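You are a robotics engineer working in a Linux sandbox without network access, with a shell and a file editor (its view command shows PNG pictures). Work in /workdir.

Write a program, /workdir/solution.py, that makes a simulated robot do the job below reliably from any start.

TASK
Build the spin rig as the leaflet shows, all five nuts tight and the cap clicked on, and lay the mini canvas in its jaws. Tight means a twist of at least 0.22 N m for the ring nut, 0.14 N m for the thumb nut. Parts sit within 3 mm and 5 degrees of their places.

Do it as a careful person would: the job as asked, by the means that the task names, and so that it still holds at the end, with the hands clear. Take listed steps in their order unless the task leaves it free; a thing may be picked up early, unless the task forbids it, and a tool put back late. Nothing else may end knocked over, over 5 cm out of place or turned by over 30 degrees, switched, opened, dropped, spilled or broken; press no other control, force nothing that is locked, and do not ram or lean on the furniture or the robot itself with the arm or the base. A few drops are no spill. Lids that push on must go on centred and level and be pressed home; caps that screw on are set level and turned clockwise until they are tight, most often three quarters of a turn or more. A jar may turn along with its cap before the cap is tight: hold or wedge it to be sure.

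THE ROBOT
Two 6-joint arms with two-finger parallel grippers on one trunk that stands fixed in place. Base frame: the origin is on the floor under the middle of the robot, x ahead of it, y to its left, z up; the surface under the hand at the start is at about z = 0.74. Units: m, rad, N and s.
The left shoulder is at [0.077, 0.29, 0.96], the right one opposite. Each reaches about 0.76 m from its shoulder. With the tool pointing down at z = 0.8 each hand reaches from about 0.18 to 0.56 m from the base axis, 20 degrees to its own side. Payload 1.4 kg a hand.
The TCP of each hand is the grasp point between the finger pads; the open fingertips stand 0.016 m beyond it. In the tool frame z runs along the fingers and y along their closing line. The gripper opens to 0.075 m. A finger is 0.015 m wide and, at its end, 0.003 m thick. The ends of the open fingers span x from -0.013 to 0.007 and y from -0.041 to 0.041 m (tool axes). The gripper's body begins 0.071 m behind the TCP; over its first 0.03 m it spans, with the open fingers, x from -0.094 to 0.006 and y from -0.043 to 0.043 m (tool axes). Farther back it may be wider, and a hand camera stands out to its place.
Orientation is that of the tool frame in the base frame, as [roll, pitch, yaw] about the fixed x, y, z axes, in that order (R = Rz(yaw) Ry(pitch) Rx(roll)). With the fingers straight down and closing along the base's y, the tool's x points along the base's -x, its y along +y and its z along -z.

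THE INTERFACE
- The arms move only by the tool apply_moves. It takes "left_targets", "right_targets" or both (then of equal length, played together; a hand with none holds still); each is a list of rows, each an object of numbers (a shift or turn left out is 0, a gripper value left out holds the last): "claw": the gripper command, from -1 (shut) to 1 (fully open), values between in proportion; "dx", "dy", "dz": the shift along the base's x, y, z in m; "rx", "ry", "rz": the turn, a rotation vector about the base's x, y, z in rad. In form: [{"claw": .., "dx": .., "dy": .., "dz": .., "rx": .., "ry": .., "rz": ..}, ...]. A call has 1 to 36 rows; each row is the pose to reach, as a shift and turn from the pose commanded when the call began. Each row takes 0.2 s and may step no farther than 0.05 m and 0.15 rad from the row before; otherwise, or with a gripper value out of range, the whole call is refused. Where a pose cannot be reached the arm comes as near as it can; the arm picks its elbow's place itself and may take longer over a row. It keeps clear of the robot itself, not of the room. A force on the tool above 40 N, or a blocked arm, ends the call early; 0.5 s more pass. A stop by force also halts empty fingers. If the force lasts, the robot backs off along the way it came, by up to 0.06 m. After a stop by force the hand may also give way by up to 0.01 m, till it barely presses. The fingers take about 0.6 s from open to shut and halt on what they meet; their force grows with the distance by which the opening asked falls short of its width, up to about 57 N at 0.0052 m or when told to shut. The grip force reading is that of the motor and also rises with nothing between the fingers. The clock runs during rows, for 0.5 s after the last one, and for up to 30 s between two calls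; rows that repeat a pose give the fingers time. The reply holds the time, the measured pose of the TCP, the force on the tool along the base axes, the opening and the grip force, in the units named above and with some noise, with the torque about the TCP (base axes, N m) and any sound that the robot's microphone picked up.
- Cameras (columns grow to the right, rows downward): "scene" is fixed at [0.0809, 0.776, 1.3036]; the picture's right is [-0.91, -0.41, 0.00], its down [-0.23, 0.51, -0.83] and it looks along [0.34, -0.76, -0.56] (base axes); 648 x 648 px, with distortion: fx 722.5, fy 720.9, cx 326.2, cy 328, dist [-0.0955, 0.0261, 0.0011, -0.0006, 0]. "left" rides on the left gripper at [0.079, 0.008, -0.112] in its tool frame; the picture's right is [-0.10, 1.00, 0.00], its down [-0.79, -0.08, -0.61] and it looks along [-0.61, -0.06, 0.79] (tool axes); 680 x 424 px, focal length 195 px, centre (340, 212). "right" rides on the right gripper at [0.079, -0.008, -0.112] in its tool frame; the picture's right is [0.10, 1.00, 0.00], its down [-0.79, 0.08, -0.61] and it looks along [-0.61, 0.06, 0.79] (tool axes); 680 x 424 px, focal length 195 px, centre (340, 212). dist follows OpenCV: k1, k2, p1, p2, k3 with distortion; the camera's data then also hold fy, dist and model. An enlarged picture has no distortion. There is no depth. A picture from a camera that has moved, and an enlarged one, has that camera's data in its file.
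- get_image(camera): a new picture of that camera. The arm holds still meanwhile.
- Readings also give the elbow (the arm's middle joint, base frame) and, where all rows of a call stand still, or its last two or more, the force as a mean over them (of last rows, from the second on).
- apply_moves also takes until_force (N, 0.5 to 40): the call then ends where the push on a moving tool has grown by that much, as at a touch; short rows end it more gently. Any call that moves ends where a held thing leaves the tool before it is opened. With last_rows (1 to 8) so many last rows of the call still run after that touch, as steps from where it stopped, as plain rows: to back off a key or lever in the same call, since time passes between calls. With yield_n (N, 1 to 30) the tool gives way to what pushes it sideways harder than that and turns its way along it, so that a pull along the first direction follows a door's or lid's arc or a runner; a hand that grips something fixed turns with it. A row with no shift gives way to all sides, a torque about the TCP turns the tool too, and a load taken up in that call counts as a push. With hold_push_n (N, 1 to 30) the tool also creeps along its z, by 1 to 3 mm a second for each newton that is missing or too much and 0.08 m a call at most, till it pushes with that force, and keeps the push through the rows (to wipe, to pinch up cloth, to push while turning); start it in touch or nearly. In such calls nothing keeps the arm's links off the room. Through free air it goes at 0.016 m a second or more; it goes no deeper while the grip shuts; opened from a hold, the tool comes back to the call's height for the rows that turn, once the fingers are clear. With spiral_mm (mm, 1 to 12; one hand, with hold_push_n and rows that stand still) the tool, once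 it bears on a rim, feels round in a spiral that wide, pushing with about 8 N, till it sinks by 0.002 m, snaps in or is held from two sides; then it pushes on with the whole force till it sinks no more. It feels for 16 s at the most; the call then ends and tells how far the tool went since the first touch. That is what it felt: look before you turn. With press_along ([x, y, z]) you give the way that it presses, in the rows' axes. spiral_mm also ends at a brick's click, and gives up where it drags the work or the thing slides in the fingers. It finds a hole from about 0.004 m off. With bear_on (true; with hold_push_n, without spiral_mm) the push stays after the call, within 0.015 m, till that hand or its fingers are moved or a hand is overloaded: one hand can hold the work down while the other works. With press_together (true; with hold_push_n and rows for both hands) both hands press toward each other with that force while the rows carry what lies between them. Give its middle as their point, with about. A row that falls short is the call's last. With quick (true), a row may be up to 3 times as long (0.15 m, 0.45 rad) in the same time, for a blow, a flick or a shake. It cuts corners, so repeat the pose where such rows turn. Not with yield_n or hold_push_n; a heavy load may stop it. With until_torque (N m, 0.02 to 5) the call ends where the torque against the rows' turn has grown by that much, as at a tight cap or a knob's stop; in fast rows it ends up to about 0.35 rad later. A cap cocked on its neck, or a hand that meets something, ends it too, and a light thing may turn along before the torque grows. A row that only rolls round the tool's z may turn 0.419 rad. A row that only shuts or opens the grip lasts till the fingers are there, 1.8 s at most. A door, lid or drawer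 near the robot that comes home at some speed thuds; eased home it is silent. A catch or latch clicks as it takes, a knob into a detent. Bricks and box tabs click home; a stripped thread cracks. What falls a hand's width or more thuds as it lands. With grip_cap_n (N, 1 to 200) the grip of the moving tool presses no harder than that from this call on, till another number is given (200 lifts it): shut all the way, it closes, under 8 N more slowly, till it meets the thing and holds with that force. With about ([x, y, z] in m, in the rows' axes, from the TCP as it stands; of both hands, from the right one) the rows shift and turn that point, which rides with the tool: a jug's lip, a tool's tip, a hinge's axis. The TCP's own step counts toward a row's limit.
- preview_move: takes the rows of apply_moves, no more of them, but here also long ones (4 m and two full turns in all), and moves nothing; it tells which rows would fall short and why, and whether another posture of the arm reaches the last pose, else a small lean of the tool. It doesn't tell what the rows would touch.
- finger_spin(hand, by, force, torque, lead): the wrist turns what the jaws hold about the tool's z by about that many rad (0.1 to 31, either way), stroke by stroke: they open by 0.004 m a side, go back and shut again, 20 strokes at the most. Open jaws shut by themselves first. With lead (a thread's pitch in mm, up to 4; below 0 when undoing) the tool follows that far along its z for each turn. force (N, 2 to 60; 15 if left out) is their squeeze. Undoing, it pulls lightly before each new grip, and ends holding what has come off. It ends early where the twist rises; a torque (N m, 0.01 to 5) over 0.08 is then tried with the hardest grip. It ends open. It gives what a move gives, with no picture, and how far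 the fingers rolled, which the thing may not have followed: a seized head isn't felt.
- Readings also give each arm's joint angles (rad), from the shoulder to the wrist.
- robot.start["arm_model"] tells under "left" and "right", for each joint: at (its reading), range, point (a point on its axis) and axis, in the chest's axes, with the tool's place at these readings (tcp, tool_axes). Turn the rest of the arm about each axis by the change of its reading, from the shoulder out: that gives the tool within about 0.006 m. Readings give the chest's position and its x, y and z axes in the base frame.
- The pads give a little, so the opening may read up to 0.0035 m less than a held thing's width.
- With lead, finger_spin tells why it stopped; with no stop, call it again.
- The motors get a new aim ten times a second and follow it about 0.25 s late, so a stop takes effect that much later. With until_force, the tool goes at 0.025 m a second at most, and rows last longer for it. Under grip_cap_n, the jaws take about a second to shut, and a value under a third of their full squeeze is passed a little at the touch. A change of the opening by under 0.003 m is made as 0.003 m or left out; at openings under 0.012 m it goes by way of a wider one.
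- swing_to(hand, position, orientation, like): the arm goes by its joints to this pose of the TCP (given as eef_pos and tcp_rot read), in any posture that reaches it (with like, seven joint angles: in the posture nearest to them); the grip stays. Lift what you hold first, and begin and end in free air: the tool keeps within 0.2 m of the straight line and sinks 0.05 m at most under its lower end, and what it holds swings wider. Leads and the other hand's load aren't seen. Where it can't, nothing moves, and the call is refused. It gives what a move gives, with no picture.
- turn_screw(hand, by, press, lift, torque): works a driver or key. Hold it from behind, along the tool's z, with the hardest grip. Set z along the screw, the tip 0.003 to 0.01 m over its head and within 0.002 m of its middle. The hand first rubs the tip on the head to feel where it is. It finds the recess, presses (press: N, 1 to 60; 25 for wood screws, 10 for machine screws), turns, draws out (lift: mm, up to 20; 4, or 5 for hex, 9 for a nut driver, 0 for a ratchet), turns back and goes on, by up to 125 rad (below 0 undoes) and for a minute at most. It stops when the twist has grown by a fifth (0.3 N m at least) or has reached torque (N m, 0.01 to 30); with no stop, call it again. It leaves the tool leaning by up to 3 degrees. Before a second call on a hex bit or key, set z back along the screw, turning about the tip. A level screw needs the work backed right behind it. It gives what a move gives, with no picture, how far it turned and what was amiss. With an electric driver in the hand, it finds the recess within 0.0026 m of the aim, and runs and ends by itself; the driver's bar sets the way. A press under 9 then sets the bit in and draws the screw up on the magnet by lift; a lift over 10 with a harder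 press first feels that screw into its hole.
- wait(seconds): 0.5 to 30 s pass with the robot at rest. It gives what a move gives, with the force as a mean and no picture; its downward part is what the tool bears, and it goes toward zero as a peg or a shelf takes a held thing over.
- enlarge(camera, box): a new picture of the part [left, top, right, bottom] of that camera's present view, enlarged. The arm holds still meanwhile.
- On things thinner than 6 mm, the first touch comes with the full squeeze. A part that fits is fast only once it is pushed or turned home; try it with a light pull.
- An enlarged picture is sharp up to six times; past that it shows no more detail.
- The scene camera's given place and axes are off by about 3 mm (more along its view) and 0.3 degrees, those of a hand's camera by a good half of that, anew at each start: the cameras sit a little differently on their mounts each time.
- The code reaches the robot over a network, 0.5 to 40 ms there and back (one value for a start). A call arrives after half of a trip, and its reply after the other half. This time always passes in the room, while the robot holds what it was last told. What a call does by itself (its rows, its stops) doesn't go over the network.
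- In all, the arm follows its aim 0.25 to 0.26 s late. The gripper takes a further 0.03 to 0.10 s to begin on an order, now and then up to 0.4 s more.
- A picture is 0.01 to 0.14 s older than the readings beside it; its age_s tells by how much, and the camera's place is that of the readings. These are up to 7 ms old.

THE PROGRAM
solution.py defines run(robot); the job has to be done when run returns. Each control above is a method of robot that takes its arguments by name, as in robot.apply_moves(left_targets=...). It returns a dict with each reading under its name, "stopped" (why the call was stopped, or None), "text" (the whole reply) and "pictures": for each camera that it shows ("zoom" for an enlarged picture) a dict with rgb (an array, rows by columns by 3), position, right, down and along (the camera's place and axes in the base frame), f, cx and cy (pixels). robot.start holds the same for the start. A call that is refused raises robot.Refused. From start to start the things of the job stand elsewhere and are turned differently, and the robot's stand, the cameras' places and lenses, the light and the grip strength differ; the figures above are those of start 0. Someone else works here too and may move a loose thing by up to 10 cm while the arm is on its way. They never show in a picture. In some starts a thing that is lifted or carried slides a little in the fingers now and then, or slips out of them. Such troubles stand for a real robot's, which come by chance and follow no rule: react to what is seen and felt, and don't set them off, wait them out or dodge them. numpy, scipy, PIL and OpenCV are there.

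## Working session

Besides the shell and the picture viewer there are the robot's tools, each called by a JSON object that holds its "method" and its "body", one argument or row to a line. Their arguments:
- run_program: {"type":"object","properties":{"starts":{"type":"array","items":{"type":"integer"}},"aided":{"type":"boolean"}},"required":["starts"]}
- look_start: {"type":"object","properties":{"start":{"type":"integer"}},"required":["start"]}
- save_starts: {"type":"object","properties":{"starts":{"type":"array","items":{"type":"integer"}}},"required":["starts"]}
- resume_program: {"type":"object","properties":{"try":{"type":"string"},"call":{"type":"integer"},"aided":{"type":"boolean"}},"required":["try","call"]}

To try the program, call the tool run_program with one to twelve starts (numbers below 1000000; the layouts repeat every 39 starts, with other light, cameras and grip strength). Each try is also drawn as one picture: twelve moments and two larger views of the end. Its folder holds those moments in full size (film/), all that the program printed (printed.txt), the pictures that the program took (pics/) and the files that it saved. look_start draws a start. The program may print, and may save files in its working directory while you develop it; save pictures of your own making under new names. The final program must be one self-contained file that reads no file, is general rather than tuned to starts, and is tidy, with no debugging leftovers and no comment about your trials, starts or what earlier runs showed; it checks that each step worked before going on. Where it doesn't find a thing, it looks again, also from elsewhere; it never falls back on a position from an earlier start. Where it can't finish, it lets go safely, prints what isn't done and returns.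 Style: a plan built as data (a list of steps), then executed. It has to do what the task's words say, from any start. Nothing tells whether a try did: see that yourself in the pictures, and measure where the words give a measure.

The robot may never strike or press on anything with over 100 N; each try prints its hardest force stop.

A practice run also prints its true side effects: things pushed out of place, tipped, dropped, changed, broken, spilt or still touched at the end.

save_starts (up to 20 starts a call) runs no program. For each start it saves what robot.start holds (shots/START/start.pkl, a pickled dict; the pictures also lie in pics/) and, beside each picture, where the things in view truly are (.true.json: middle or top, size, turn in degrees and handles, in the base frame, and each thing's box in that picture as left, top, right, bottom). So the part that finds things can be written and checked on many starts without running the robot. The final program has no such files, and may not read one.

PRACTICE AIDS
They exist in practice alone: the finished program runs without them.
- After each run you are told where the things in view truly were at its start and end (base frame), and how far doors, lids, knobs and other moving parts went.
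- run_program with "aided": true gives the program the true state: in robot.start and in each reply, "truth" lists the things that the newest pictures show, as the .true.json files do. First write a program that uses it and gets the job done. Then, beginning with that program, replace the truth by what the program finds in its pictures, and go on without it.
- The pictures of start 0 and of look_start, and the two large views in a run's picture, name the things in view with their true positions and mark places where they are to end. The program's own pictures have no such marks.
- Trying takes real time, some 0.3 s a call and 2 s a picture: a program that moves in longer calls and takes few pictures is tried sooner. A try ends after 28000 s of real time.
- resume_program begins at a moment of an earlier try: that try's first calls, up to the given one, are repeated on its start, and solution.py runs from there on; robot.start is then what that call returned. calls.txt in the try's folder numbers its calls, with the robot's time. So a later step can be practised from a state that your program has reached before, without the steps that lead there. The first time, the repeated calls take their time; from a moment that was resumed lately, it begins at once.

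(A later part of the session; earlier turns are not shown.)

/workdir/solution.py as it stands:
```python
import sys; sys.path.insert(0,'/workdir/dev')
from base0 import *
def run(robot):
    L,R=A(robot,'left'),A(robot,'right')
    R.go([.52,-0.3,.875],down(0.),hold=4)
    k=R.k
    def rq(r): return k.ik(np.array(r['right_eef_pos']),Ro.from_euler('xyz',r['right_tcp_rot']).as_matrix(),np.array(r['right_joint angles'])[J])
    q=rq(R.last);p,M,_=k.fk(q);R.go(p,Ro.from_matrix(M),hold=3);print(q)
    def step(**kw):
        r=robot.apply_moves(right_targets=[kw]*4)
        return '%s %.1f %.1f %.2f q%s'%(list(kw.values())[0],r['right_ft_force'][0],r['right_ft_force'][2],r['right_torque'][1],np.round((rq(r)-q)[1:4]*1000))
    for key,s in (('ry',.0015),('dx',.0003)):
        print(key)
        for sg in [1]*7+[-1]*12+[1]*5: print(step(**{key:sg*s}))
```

{"method": "run_program", "body": {
  "starts": [0]
}}

```text
start 0: the program ran to its end; ended at 68 s after 50 calls; force stops 0; side effects: none; picture: runs/010_start0/film.png
truly, at the start (base frame, m): round rig base middle [0.348, 0.043, 0.786], turned -86.0 degrees; bearing washer middle [0.2, -0.21, 0.754], turned 88.0 degrees; bearing washer middle [0.182, -0.314, 0.754], turned 91.0 degrees; ball cage middle [0.198, -0.262, 0.755], turned 88.0 degrees; splash sleeve middle [0.475, -0.167, 0.757], turned -113.0 degrees; bronze bush middle [0.322, -0.219, 0.759], turned -28.0 degrees; rig hub middle [0.364, -0.298, 0.76], turned -64.0 degrees; lower cross bar middle [0.298, 0.187, 0.753], turned -5.0 degrees; upper cross bar middle [0.357, 0.268, 0.753], turned 5.0 degrees; wide clamp washer middle [0.194, -0.368, 0.754], turned 88.0 degrees; canvas jaw middle [0.354, -0.099, 0.76], turned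 -158.0 degrees; canvas jaw middle [0.198, -0.091, 0.76], turned -177.0 degrees; canvas jaw middle [0.498, -0.043, 0.76], turned -104.0 degrees; canvas jaw middle [0.327, -0.42, 0.76], turned 8.0 degrees; mini canvas middle [0.57, 0.267, 0.795], turned -110.0 degrees; ring nut middle [0.478, -0.4, 0.746], turned 48.0 degrees
truly, at the end (base frame, m): round rig base middle [0.348, 0.043, 0.786], turned -86.0 degrees; bearing washer middle [0.2, -0.21, 0.754], turned 88.0 degrees; bearing washer middle [0.182, -0.314, 0.754], turned 91.0 degrees; ball cage middle [0.198, -0.262, 0.755], turned 88.0 degrees; splash sleeve middle [0.475, -0.167, 0.757], turned -113.0 degrees; bronze bush middle [0.322, -0.219, 0.759], turned -28.0 degrees; rig hub middle [0.364, -0.298, 0.76], turned -64.0 degrees; lower cross bar middle [0.298, 0.187, 0.753], turned -5.0 degrees; upper cross bar middle [0.357, 0.268, 0.753], turned 5.0 degrees; wide clamp washer middle [0.194, -0.368, 0.754], turned 88.0 degrees; canvas jaw middle [0.354, -0.099, 0.76], turned -158.0 degrees; canvas jaw middle [0.198, -0.091, 0.76], turned -177.0 degrees; canvas jaw middle [0.498, -0.043, 0.76], turned -104.0 degrees; canvas jaw middle [0.327, -0.42, 0.76], turned 8.0 degrees; mini canvas middle [0.57, 0.267, 0.795], turned -110.0 degrees; ring nut middle [0.478, -0.4, 0.746], turned 48.0 degrees
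[-0.0056  1.0797  0.594   1.4581  1.5692  0.0031]
ry
0.0015 -1.4 -0.1 -0.02 q[-0. -0. -1.]
0.0015 -1.6 0.1 0.00 q[-0. -0. -1.]
0.0015 -3.0 -0.4 -0.03 q[-0. -0. -1.]
0.0015 -9.8 -1.8 -0.06 q[-2. -1.  4.]
0.0015 -2.1 -0.9 0.01 q[-6.  5. -1.]
0.0015 -3.3 0.3 -0.05 q[-6.  5. -1.]
0.0015 -1.4 -0.1 -0.01 q[-6.  5. -1.]
-0.0015 -9.9 -2.0 -0.05 q[ -1. -11.   9.]
-0.0015 -10.7 -1.5 -0.08 q[ -1. -11.   9.]
-0.0015 -10.6 -1.7 -0.08 q[ -1. -11.   9.]
-0.0015 -10.2 -2.2 -0.07 q[ -1. -11.   9.]
-0.0015 -3.7 -0.8 -0.02 q[-5. -3.  4.]
-0.0015 -4.6 -1.0 -0.01 q[-5. -3.  4.]
-0.0015 4.5 0.3 0.04 q[-5. 12.  0.]
-0.0015 5.1 1.5 0.05 q[-5. 12.  0.]
-0.0015 4.6 0.4 0.05 q[-5. 12.  0.]
-0.0015 4.9 1.4 0.05 q[-5. 12.  0.]
-0.0015 3.5 0.6 0.06 q[-5. 12.  0.]
-0.0015 1.4 -0.6 0.05 q[-5. 12.  0.]
0.0015 0.5 -0.8 0.05 q[-5. 12.  0.]
0.0015 2.8 0.3 0.03 q[-7. 16. -4.]
0.0015 7.0 1.7 0.09 q[ -7.  21. -11.]
0.0015 7.3 1.1 0.05 q[ -7.  21. -11.]
0.0015 5.5 1.4 0.06 q[ -7.  21. -11.]
dx
0.0003 -5.3 -0.9 -0.01 q[-5. 17. -8.]
0.0003 -4.8 -2.4 0.00 q[-5. 17. -8.]
0.0003 -4.5 -1.7 0.02 q[-4. 16. -8.]
0.0003 -5.1 -1.5 0.04 q[-4. 16. -8.]
0.0003 -8.9 -1.6 -0.08 q[-2.  0. -4.]
0.0003 -9.0 -2.5 -0.04 q[-2.  0. -4.]
0.0003 -9.1 -2.2 -0.02 q[-4. -3. -4.]
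-0.0003 -8.9 -2.3 -0.06 q[-4. -3. -4.]
-0.0003 2.3 1.3 -0.02 q[-7.  1. -8.]
-0.0003 1.6 0.6 0.00 q[-7.  1. -8.]
-0.0003 -1.7 -0.8 -0.02 q[-8.  3. -9.]
-0.0003 -1.8 0.2 -0.02 q[-8.  3. -9.]
-0.0003 5.2 1.9 0.00 q[-1. -6. -0.]
-0.0003 5.8 1.6 0.01 q[-1. -6. -0.]
-0.0003 6.0 2.5 -0.03 q[-1. -6. -0.]
-0.0003 6.2 1.8 0.08 q[-4. 10. -4.]
-0.0003 7.5 1.2 0.05 q[-8. 18. -9.]
-0.0003 8.6 1.6 0.06 q[ -6.  30. -12.]
-0.0003 8.9 0.8 0.07 q[ -6.  39. -16.]
0.0003 9.5 1.2 0.09 q[ -6.  39. -16.]
0.0003 0.5 -1.1 0.06 q[ -7.  41. -17.]
0.0003 0.7 -0.9 0.00 q[ -7.  41. -17.]
0.0003 4.1 -0.7 0.05 q[ -6.  39. -17.]
0.0003 3.7 0.1 0.01 q[ -6.  39. -17.]
```

```bash
cd /workdir; python3 - <<'EOF'
s=open('solution.py').read()
a=s.index("    def step")
s=s[:a]+'''    def step(rows):
        r=robot.apply_moves(right_targets=rows)
        return '%.0f%s'%(r['right_ft_force'][0],str(np.round((rq(r)-q)[1:4]*1000).astype(int)).replace(' ',',').replace(',,',','))
    print('zero',*[step([dict(dx=0)]*3) for i in range(8)])
    print('alt',*[step([dict(dx=.0001*(-1)**i)]*3) for i in range(8)])
    print('+x',*[step([dict(dx=.0001)]*3) for i in range(20)])
    print('-x',*[step([dict(dx=-.0001)]*3) for i in range(20)])
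    print('y',*[step([dict(dy=.001*(-1)**i)]*3) for i in range(10)])
    print('rz',*[step([dict(rz=.01*(-1)**i)]*3) for i in range(10)])
    print('rz out and back',*[step([dict(rz=.01)]+[dict(rz=0)]*3) for i in range(10)])
'''
open('solution.py','w').write(s)
EOF
```

```text
(no output)
```

{"method": "run_program", "body": {
  "starts": [0]
}}

```text
start 0: the program ran to its end; ended at 103 s after 88 calls; force stops 0; side effects: none; picture: runs/011_start0/film.png
truly, at the start (base frame, m): round rig base middle [0.348, 0.043, 0.786], turned -86.0 degrees; bearing washer middle [0.2, -0.21, 0.754], turned 88.0 degrees; bearing washer middle [0.182, -0.314, 0.754], turned 91.0 degrees; ball cage middle [0.198, -0.262, 0.755], turned 88.0 degrees; splash sleeve middle [0.475, -0.167, 0.757], turned -113.0 degrees; bronze bush middle [0.322, -0.219, 0.759], turned -28.0 degrees; rig hub middle [0.364, -0.298, 0.76], turned -64.0 degrees; lower cross bar middle [0.298, 0.187, 0.753], turned -5.0 degrees; upper cross bar middle [0.357, 0.268, 0.753], turned 5.0 degrees; wide clamp washer middle [0.194, -0.368, 0.754], turned 88.0 degrees; canvas jaw middle [0.354, -0.099, 0.76], turned -158.0 degrees; canvas jaw middle [0.198, -0.091, 0.76], turned -177.0 degrees; canvas jaw middle [0.498, -0.043, 0.76], turned -104.0 degrees; canvas jaw middle [0.327, -0.42, 0.76], turned 8.0 degrees; mini canvas middle [0.57, 0.267, 0.795], turned -110.0 degrees; ring nut middle [0.478, -0.4, 0.746], turned 48.0 degrees
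truly, at the end (base frame, m): round rig base middle [0.348, 0.043, 0.786], turned -86.0 degrees; bearing washer middle [0.2, -0.21, 0.754], turned 88.0 degrees; bearing washer middle [0.182, -0.314, 0.754], turned 91.0 degrees; ball cage middle [0.198, -0.262, 0.755], turned 88.0 degrees; splash sleeve middle [0.475, -0.167, 0.757], turned -113.0 degrees; bronze bush middle [0.322, -0.219, 0.759], turned -28.0 degrees; rig hub middle [0.364, -0.298, 0.76], turned -64.0 degrees; lower cross bar middle [0.298, 0.187, 0.753], turned -5.0 degrees; upper cross bar middle [0.357, 0.268, 0.753], turned 5.0 degrees; wide clamp washer middle [0.194, -0.368, 0.754], turned 88.0 degrees; canvas jaw middle [0.354, -0.099, 0.76], turned -158.0 degrees; canvas jaw middle [0.198, -0.091, 0.76], turned -177.0 degrees; canvas jaw middle [0.498, -0.043, 0.76], turned -104.0 degrees; canvas jaw middle [0.327, -0.42, 0.76], turned 8.0 degrees; mini canvas middle [0.57, 0.267, 0.795], turned -110.0 degrees; ring nut middle [0.478, -0.4, 0.746], turned 48.0 degrees
[-0.0044  1.0693  0.6063  1.4501  1.5692  0.0043]
zero -2[,0,-1,0] -3[,0,-1,0] -4[,0,-1,0] -3[,0,-1,0] -2[,0,-1,0] -3[,0,-1,0] -2[,0,-1,0] -3[,0,-1,0]
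alt -2[,0,-1,0] -2[,0,-1,0] -2[,0,-1,0] -2[,0,-1,0] -4[,1,-4,3] -5[,1,-4,3] -5[,1,-4,3] -5[,1,-4,3]
+x -5[,1,-4,3] -5[,1,-4,3] -8[,1,-9,6] -9[,1,-9,6] -6[-3,-2,0] -0[-2,-4,1] 0[-2,-4,1] -9[,2,-11,,7] -7[,0,-13,,6] -8[,0,-13,,6] -10[,1,-16,,9] -10[,1,-16,,9] -10[,1,-16,,9] -10[,2,-18,10] -9[,2,-18,10] -10[,2,-18,10] -10[,2,-18,10] -10[,2,-18,10] -10[,-4,-13,,7] -12[,6,-44,22]
-x -12[,4,-42,21] -8[,6,-44,22] -8[,6,-44,22] -7[,6,-44,22] -8[,6,-44,22] -4[,0,-35,15] -5[,0,-35,15] 4[,2,-28,18] -6[,4,-32,21] 2[,2,-28,18] 5[-3,-8,8] -0[,2,-18,14] 1[,2,-18,14] -3[,4,-21,16] -3[,4,-21,16] -7[,3,-18,15] -8[,3,-18,15] 1[,4,-20,16] 2[,4,-20,16] 1[,4,-20,16]
y 4[-3,-8,8] -0[,2,-17,14] 1[,2,-17,14] 2[,2,-17,14] 4[-3,-8,8] 0[,2,-17,14] 0[,2,-17,14] -2[,1,-16,13] -1[,1,-16,13] -2[,1,-16,13]
rz 6[-3,16,-3] 4[-2,13,-2] -7[-1,11,1] 3[-2,13,-2] 1[2,5,4] -8[-1,3,0] -0[0,1,1] 0[,1,-1,2] 0[,1,-1,2] -4[0,1,1]
rz out and back -7[,3,-20,10] 4[,0,-2,4] -8[,3,-11,10] 5[-3,0,1] 4[-4,2,0] 2[-3,0,1] 6[-3,0,1] 1[-3,16,-3] 1[-4,18,-5] 1[-5,20,-6]
```

```bash
cd /workdir; ls; ls runs src dev tools out; wc -l src/* dev/* tools/*
```

```text
dev
out
pics
runs
shots
solution.py
src
start0
tools
dev:
__pycache__
an2.py
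an3.py
an4.py
armerr.py
armfit.py
base0.py
lib.py
measure.py

out:
a.png
armerr0.pkl
b.png
leaf.png
leaf_a.png
leaf_b.png
leaf_c.png
leaf_d.png
m0.png
m1.png
parts0.png
parts1.png
parts2.png

runs:
002_start0
003_start0
004_start0
005_start0
006_start0
007_start1
008_start1
009_start0
010_start0
011_start0

src:
a_head.py
b_shape.py
c_view.py

tools:
__pycache__
an1.py
mont.py
rect.py
     82 src/a_head.py
    110 src/b_shape.py
    130 src/c_view.py
      0 dev/__pycache__
     28 dev/an2.py
     17 dev/an3.py
      4 dev/an4.py
     47 dev/armerr.py
     28 dev/armfit.py
     28 dev/base0.py
      9 dev/lib.py
     88 dev/measure.py
      0 tools/__pycache__
     29 tools/an1.py
     22 tools/mont.py
     25 tools/rect.py
    647 totalwc: dev/__pycache__: Is a directory
wc: tools/__pycache__: Is a directory
```

```bash
cd /workdir; cat src/a_head.py src/b_shape.py src/c_view.py
```

```text
"""Builds the spin rig of the leaflet with two arms and lays the mini canvas in its jaws."""
import itertools
from collections import namedtuple

import cv2
import numpy as np
from scipy.spatial import ConvexHull
from scipy.spatial.transform import Rotation

MM = 1e-3
DEG = np.pi / 180
TABLE_Z = 0.74
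UP = np.array([0.0, 0.0, 1.0])


# ---------------------------------------------------------------- rigid motions

def turn(vector):
    return cv2.Rodrigues(np.asarray(vector, float))[0]


def turn_vector(matrix):
    return Rotation.from_matrix(matrix).as_rotvec()


def pose(position=(0, 0, 0), rotation=None):
    out = np.eye(4)
    out[:3, 3] = position
    if rotation is not None:
        out[:3, :3] = rotation
    return out


def upright(x, y, z=TABLE_Z, yaw=0.0):
    return pose((x, y, z), turn((0, 0, yaw)))


def inverse(frame):
    return pose(-frame[:3, :3].T @ frame[:3, 3], frame[:3, :3].T)


def carry(frame, points):
    return np.asarray(points, float) @ frame[:3, :3].T + frame[:3, 3]


def nudged(frame, step):
    """The frame shifted by step[:3] and turned about its own origin by step[3:], in its parent's axes."""
    return pose(frame[:3, 3] + step[:3], turn(step[3:6]) @ frame[:3, :3])


def shifted(frame, shift):
    return pose(frame[:3, 3] + shift, frame[:3, :3])


def gap(goal, frame):
    """The step that nudges frame onto goal."""
    return np.r_[goal[:3, 3] - frame[:3, 3], turn_vector(goal[:3, :3] @ frame[:3, :3].T)]


def length(vector):
    return float(np.linalg.norm(vector))


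def unit(vector):
    return np.asarray(vector, float) / max(length(vector), 1e-12)


def wrap(angle, period=2 * np.pi):
    return (angle + period / 2) % period - period / 2


def yaw_of(frame):
    return float(np.arctan2(frame[1, 0] - frame[0, 1], frame[0, 0] + frame[1, 1]))


def angle_between(a, b):
    return float(np.arctan2(length(np.cross(a, b)), np.dot(a, b)))


def aligning(a, b):
    """The smallest rotation that takes direction a to direction b."""
    return turn(unit(np.cross(a, b)) * angle_between(a, b))
# ---------------------------------------------------------------- shapes

class Shape:
    """A rigid thing as convex solids, which hide and collide, and the edges it shows. Sizes are given in mm."""

    def __init__(self):
        self.drums, self.hulls, self.corners = [], [], []
        self.circles, self.lines, self.sides = [], [], []
        self.bound = None

    def circle(self, radius, z, x=0.0, y=0.0):
        self.circles.append(np.array([x, y, z, radius]) * MM)
        return self

    def drum(self, radius, z0, z1, x=0.0, y=0.0, rims='both', sides=True):
        drum = np.array([x, y, radius, z0, z1]) * MM
        self.drums.append(drum)
        if sides:
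            self.sides.append(drum)
        for z in {'both': (z0, z1), 'top': (z1,), 'foot': (z0,), 'none': ()}[rims]:
            self.circle(radius, z, x, y)
        return self

    def line(self, a, b):
        self.lines.append(np.array([a, b], float) * MM)
        return self

    def hull(self, corners):
        corners = np.array(corners, float) * MM
        self.hulls.append(np.unique(np.round(ConvexHull(corners).equations, 7), axis=0))
        self.corners.append(corners)
        return self

    def prism(self, outline, y0, y1):
        """A convex outline of (x, z) corners drawn out along y."""
        for (xa, za), (xb, zb) in zip(outline, outline[1:] + outline[:1]):
            self.line((xa, y0, za), (xa, y1, za))
            for y in (y0, y1):
                self.line((xa, y, za), (xb, y, zb))
        return self.hull([(x, y, z) for x, z in outline for y in (y0, y1)])

    def box(self, x0, x1, y0, y1, z0, z1):
        return self.prism([(x0, z0), (x1, z0), (x1, z1), (x0, z1)], y0, y1)

    def edges(self, eye, spacing):
        """Points on all edges that an eye at this place may see, with their directions."""
        points, ways = [], []
        for x, y, z, radius in self.circles:
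            count = int(np.clip(2 * np.pi * radius / spacing, 10, 120))
            a = (np.arange(count) + 0.5) * 2 * np.pi / count
            points.append(np.c_[x + radius * np.cos(a), y + radius * np.sin(a), np.full(count, z)])
            ways.append(np.c_[-np.sin(a), np.cos(a), np.zeros(count)])
        lines = list(self.lines)
        for x, y, radius, z0, z1 in self.sides:
            away = np.hypot(eye[0] - x, eye[1] - y)
            if away > radius * 1.05:
                for side in (-1, 1):
                    a = np.arctan2(eye[1] - y, eye[0] - x) + side * np.arccos(radius / away)
                    lines.append(np.array([[x + radius * np.cos(a), y + radius * np.sin(a), z] for z in (z0, z1)]))
        for a, b in lines:
            count = int(np.clip(length(b - a) / spacing, 1, 50))
            points.append(a + np.outer((np.arange(count) + 0.5) / count, b - a))
            ways.append(np.tile(unit(b - a), (count, 1)))
        return np.vstack(points), np.vstack(ways)

    def hides(self, eye, points, margin):
        """Which points lie behind the solids, grown by margin, as seen from eye."""
        rays = points - eye
        rays[np.abs(rays) < 1e-9] = 1e-9
        hidden = np.zeros(len(points), bool)
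        for x, y, radius, z0, z1 in self.drums:
            ex, ey = eye[0] - x, eye[1] - y
            a = rays[:, 0] ** 2 + rays[:, 1] ** 2
            b = ex * rays[:, 0] + ey * rays[:, 1]
            root = b * b - a * (ex * ex + ey * ey - (radius + margin) ** 2)
            half = np.sqrt(np.maximum(root, 0))
            ta, tb = (z0 - margin - eye[2]) / rays[:, 2], (z1 + margin - eye[2]) / rays[:, 2]
            enter = np.maximum(np.maximum((-b - half) / a, np.minimum(ta, tb)), 0)
            leave = np.minimum(np.minimum((-b + half) / a, np.maximum(ta, tb)), 1)
            hidden |= (root > 0) & (enter < leave)
        for planes in self.hulls:
            speed = rays @ planes[:, :3].T
            speed[np.abs(speed) < 1e-12] = 1e-12
            t = (margin - planes[:, 3] - planes[:, :3] @ eye) / speed
            enter = np.maximum(np.where(speed < 0, t, 0).max(axis=1), 0)
            leave = np.minimum(np.where(speed > 0, t, 1).min(axis=1), 1)
            hidden |= enter < leave
        return hidden

    def distance(self, points):
        """How far points lie outside the solids, at the least."""
        out = np.full(len(points), np.inf)
        for x, y, radius, z0, z1 in self.drums:
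            across = np.hypot(points[:, 0] - x, points[:, 1] - y) - radius
            along = np.maximum(z0 - points[:, 2], points[:, 2] - z1)
            outside = np.hypot(np.maximum(across, 0), np.maximum(along, 0))
            out = np.minimum(out, outside + np.minimum(np.maximum(across, along), 0))
        for planes in self.hulls:
            out = np.minimum(out, (points @ planes[:, :3].T + planes[:, 3]).max(axis=1))
        return out

    def ball(self):
        """Middle and radius of a ball round the shape."""
        if self.bound is None:
            points = np.vstack(self.corners + [np.array([[x + sx * r, y + sy * r, z] for sx, sy in
                                                         ((1, 0), (-1, 0), (0, 1), (0, -1)) for z in (z0, z1)])
                                               for x, y, r, z0, z1 in self.drums])
            middle = (points.min(axis=0) + points.max(axis=0)) / 2
            self.bound = middle, np.linalg.norm(points - middle, axis=1).max()
        return self.bound
# ---------------------------------------------------------------- pictures and edge fitting

class View:
    """One picture with its pinhole camera, whose pose is the one that the robot told."""

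    def __init__(self, picture):
        self.rgb = np.ascontiguousarray(picture['rgb'][:, :, :3])
        self.height, self.width = self.rgb.shape[:2]
        self.focal = np.array([picture['f'], picture.get('fy', picture['f'])], float)
        self.centre = np.array([picture['cx'], picture['cy']], float) - 0.5
        if picture.get('dist') is not None:
            lens = np.array([[self.focal[0], 0, self.centre[0]], [0, self.focal[1], self.centre[1]], [0, 0, 1]])
            self.rgb = cv2.undistort(self.rgb, lens, np.array(picture['dist'], float))
        axes = Rotation.from_matrix(np.column_stack([picture['right'], picture['down'], picture['along']]))
        self.told = pose(picture['position'], axes.as_matrix())
        self.tone = cv2.GaussianBlur(np.sqrt(self.rgb.astype(np.float32) + 12) * 16, (0, 0), 0.7)

    def project(self, points):
        return points[..., :2] / np.maximum(points[..., 2:], 1e-3) * self.focal + self.centre

    def rays(self, pixels):
        flat = (np.asarray(pixels, float) - self.centre) / self.focal
        return np.concatenate([flat, np.ones(flat.shape[:-1] + (1,))], axis=-1)

    def holds(self, pixels, border=2):
        return ((pixels[..., 0] > border) & (pixels[..., 0] < self.width - 1 - border)
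                & (pixels[..., 1] > border) & (pixels[..., 1] < self.height - 1 - border))

    def sample(self, image, pixels):
        pixels = pixels.astype(np.float32)
        return cv2.remap(image, pixels[..., 0], pixels[..., 1], cv2.INTER_LINEAR, borderMode=cv2.BORDER_REPLICATE)

    def steps_across(self, pixels, normals, reach):
        """How sharply the colour changes along each normal, at whole pixels from -reach to reach."""
        offsets = np.arange(-reach - 1, reach + 2)
        tangents = normals[:, ::-1] * (1, -1)
        line = pixels[:, None] + offsets[None, :, None] * normals[:, None]
        profile = sum(self.sample(self.tone, line + k * tangents[:, None]) for k in (-1.5, 0, 1.5)) / 3
        return np.linalg.norm(profile[:, 2:] - profile[:, :-2], axis=2) / 2


def visible_edges(view, shape, frame, others=(), spacing=5.0):
    """Edge points of a shape at this pose before the camera that are in sight: points, pixels, normals."""
    eye = inverse(frame)[:3, 3]
    points, ways = shape.edges(eye, spacing * max(frame[2, 3], 0.05) / view.focal[0])
    seen = carry(frame, points)
    keep = (seen[:, 2] > 0.03) & view.holds(view.project(seen), 3)
    points, ways = points[keep], ways[keep]
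    keep = ~shape.hides(eye, points, -0.15 * MM)
    for other, other_frame, margin in others:
        back = inverse(other_frame)
        keep &= ~other.hides(back[:3, 3], carry(back @ frame, points), margin)
    points, ways = points[keep], ways[keep]
    pixels = view.project(carry(frame, points))
    along = view.project(carry(frame, points + ways * 0.1 * MM)) - pixels
    size = np.linalg.norm(along, axis=1)
    keep = size > 0.25 * 0.1 * MM * view.focal[0] / np.maximum(carry(frame, points)[:, 2], 0.03)
    return points[keep], pixels[keep], (along[keep] / size[keep, None])[:, ::-1] * (1, -1)


EDGE_FLOOR = 2.0


def nearest_edges(view, pixels, normals, reach):
    """For each point the offset of the likeliest edge along its normal, and a weight for it."""
    steps = view.steps_across(pixels, normals, reach + 1)
    middle = steps[:, 1:-1]
    peak = (middle >= steps[:, :-2]) & (middle > steps[:, 2:]) & (middle > EDGE_FLOOR)
    offsets = np.arange(-reach, reach + 1)
    merit = peak * middle / (middle + 12) * np.exp(-0.5 * (offsets / (0.7 * reach)) ** 2)
    best = merit.argmax(axis=1)
    rows = np.arange(len(best))
    before, at, after = steps[rows, best], steps[rows, best + 1], steps[rows, best + 2]
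    fine = 0.5 * (before - after) / np.minimum(before - 2 * at + after, -1e-6)
    return offsets[best] + np.clip(fine, -0.5, 0.5), (merit[rows, best] > 0) * at / (at + 6)


Fit = namedtuple('Fit', 'x spread support counts')


def fit_edges(terms, place, sigma, reaches=(8, 5, 3, 2, 2), start=None, blockers=None, spacing=5.0):
    """Finds the numbers x for which shapes lie on the edges in pictures.

    terms are (view, shape) pairs, place(x) gives the pose of each shape before its camera, and sigma tells
    how far each number is expected from zero. blockers lists for a view what else stands in the way.
    """
    sigma = np.asarray(sigma, float)
    x = np.zeros(len(sigma)) if start is None else np.array(start, float)
    normal = np.diag(sigma ** -2.0)
    support, counts = np.zeros(len(terms)), np.zeros(len(terms), int)
    for reach in reaches:
        frames, found = place(x), []
        for i, (view, shape) in enumerate(terms):
            others = [(s, frames[j], -0.15 * MM) for j, (v, s) in enumerate(terms)
                      if v is view and j != i and overlap(shape, frames[i], s, frames[j])]
            points, pixels, normals = visible_edges(view, shape, frames[i], others + (blockers or {}).get(view, []), spacing)
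            counts[i], support[i] = len(points), 0
            if len(points):
                offsets, weights = nearest_edges(view, pixels, normals, reach)
                support[i] = np.mean((weights > 0.3) * (np.abs(offsets) < 1.2))
                found.append((i, view, points, normals, (pixels * normals).sum(axis=1) + offsets, weights))
        if not found:
            break

        def misses(numbers):
            poses = place(numbers)
            return np.concatenate([(view.project(carry(poses[i], points)) * normals).sum(axis=1) - goal
                                   for i, view, points, normals, goal, _ in found])

        weights = np.concatenate([item[-1] * min(1.0, np.sqrt(40 / len(item[-1]))) for item in found])
        miss = misses(x)
        slopes = np.column_stack([(misses(x + 1e-5 * e) - miss) / 1e-5 for e in np.eye(len(x))])
        move = np.zeros(len(x))
        for scale in np.array([1.0, 0.6, 0.4, 0.3, 0.3]) * max(reach, 2):
            left = miss + slopes @ move
            trust = weights / (1 + (left / scale) ** 2) ** 2
            normal = slopes.T @ (slopes * trust[:, None]) + np.diag(sigma ** -2.0)
            move -= np.linalg.solve(normal, slopes.T @ (trust * left) + (x + move) / sigma ** 2)
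        x = x + move
    return Fit(x, np.sqrt(np.diag(np.linalg.inv(normal))), support, counts)


def overlap(a, frame_a, b, frame_b):
    """Whether two shapes before a camera may cover one another."""
    def cone(shape, frame):
        middle, radius = shape.ball()
        middle = carry(frame, middle)
        return middle, np.arcsin(min(radius / length(middle), 1.0))
    (way_a, half_a), (way_b, half_b) = cone(a, frame_a), cone(b, frame_b)
    return way_a @ way_b > length(way_a) * length(way_b) * np.cos(half_a + half_b)
```

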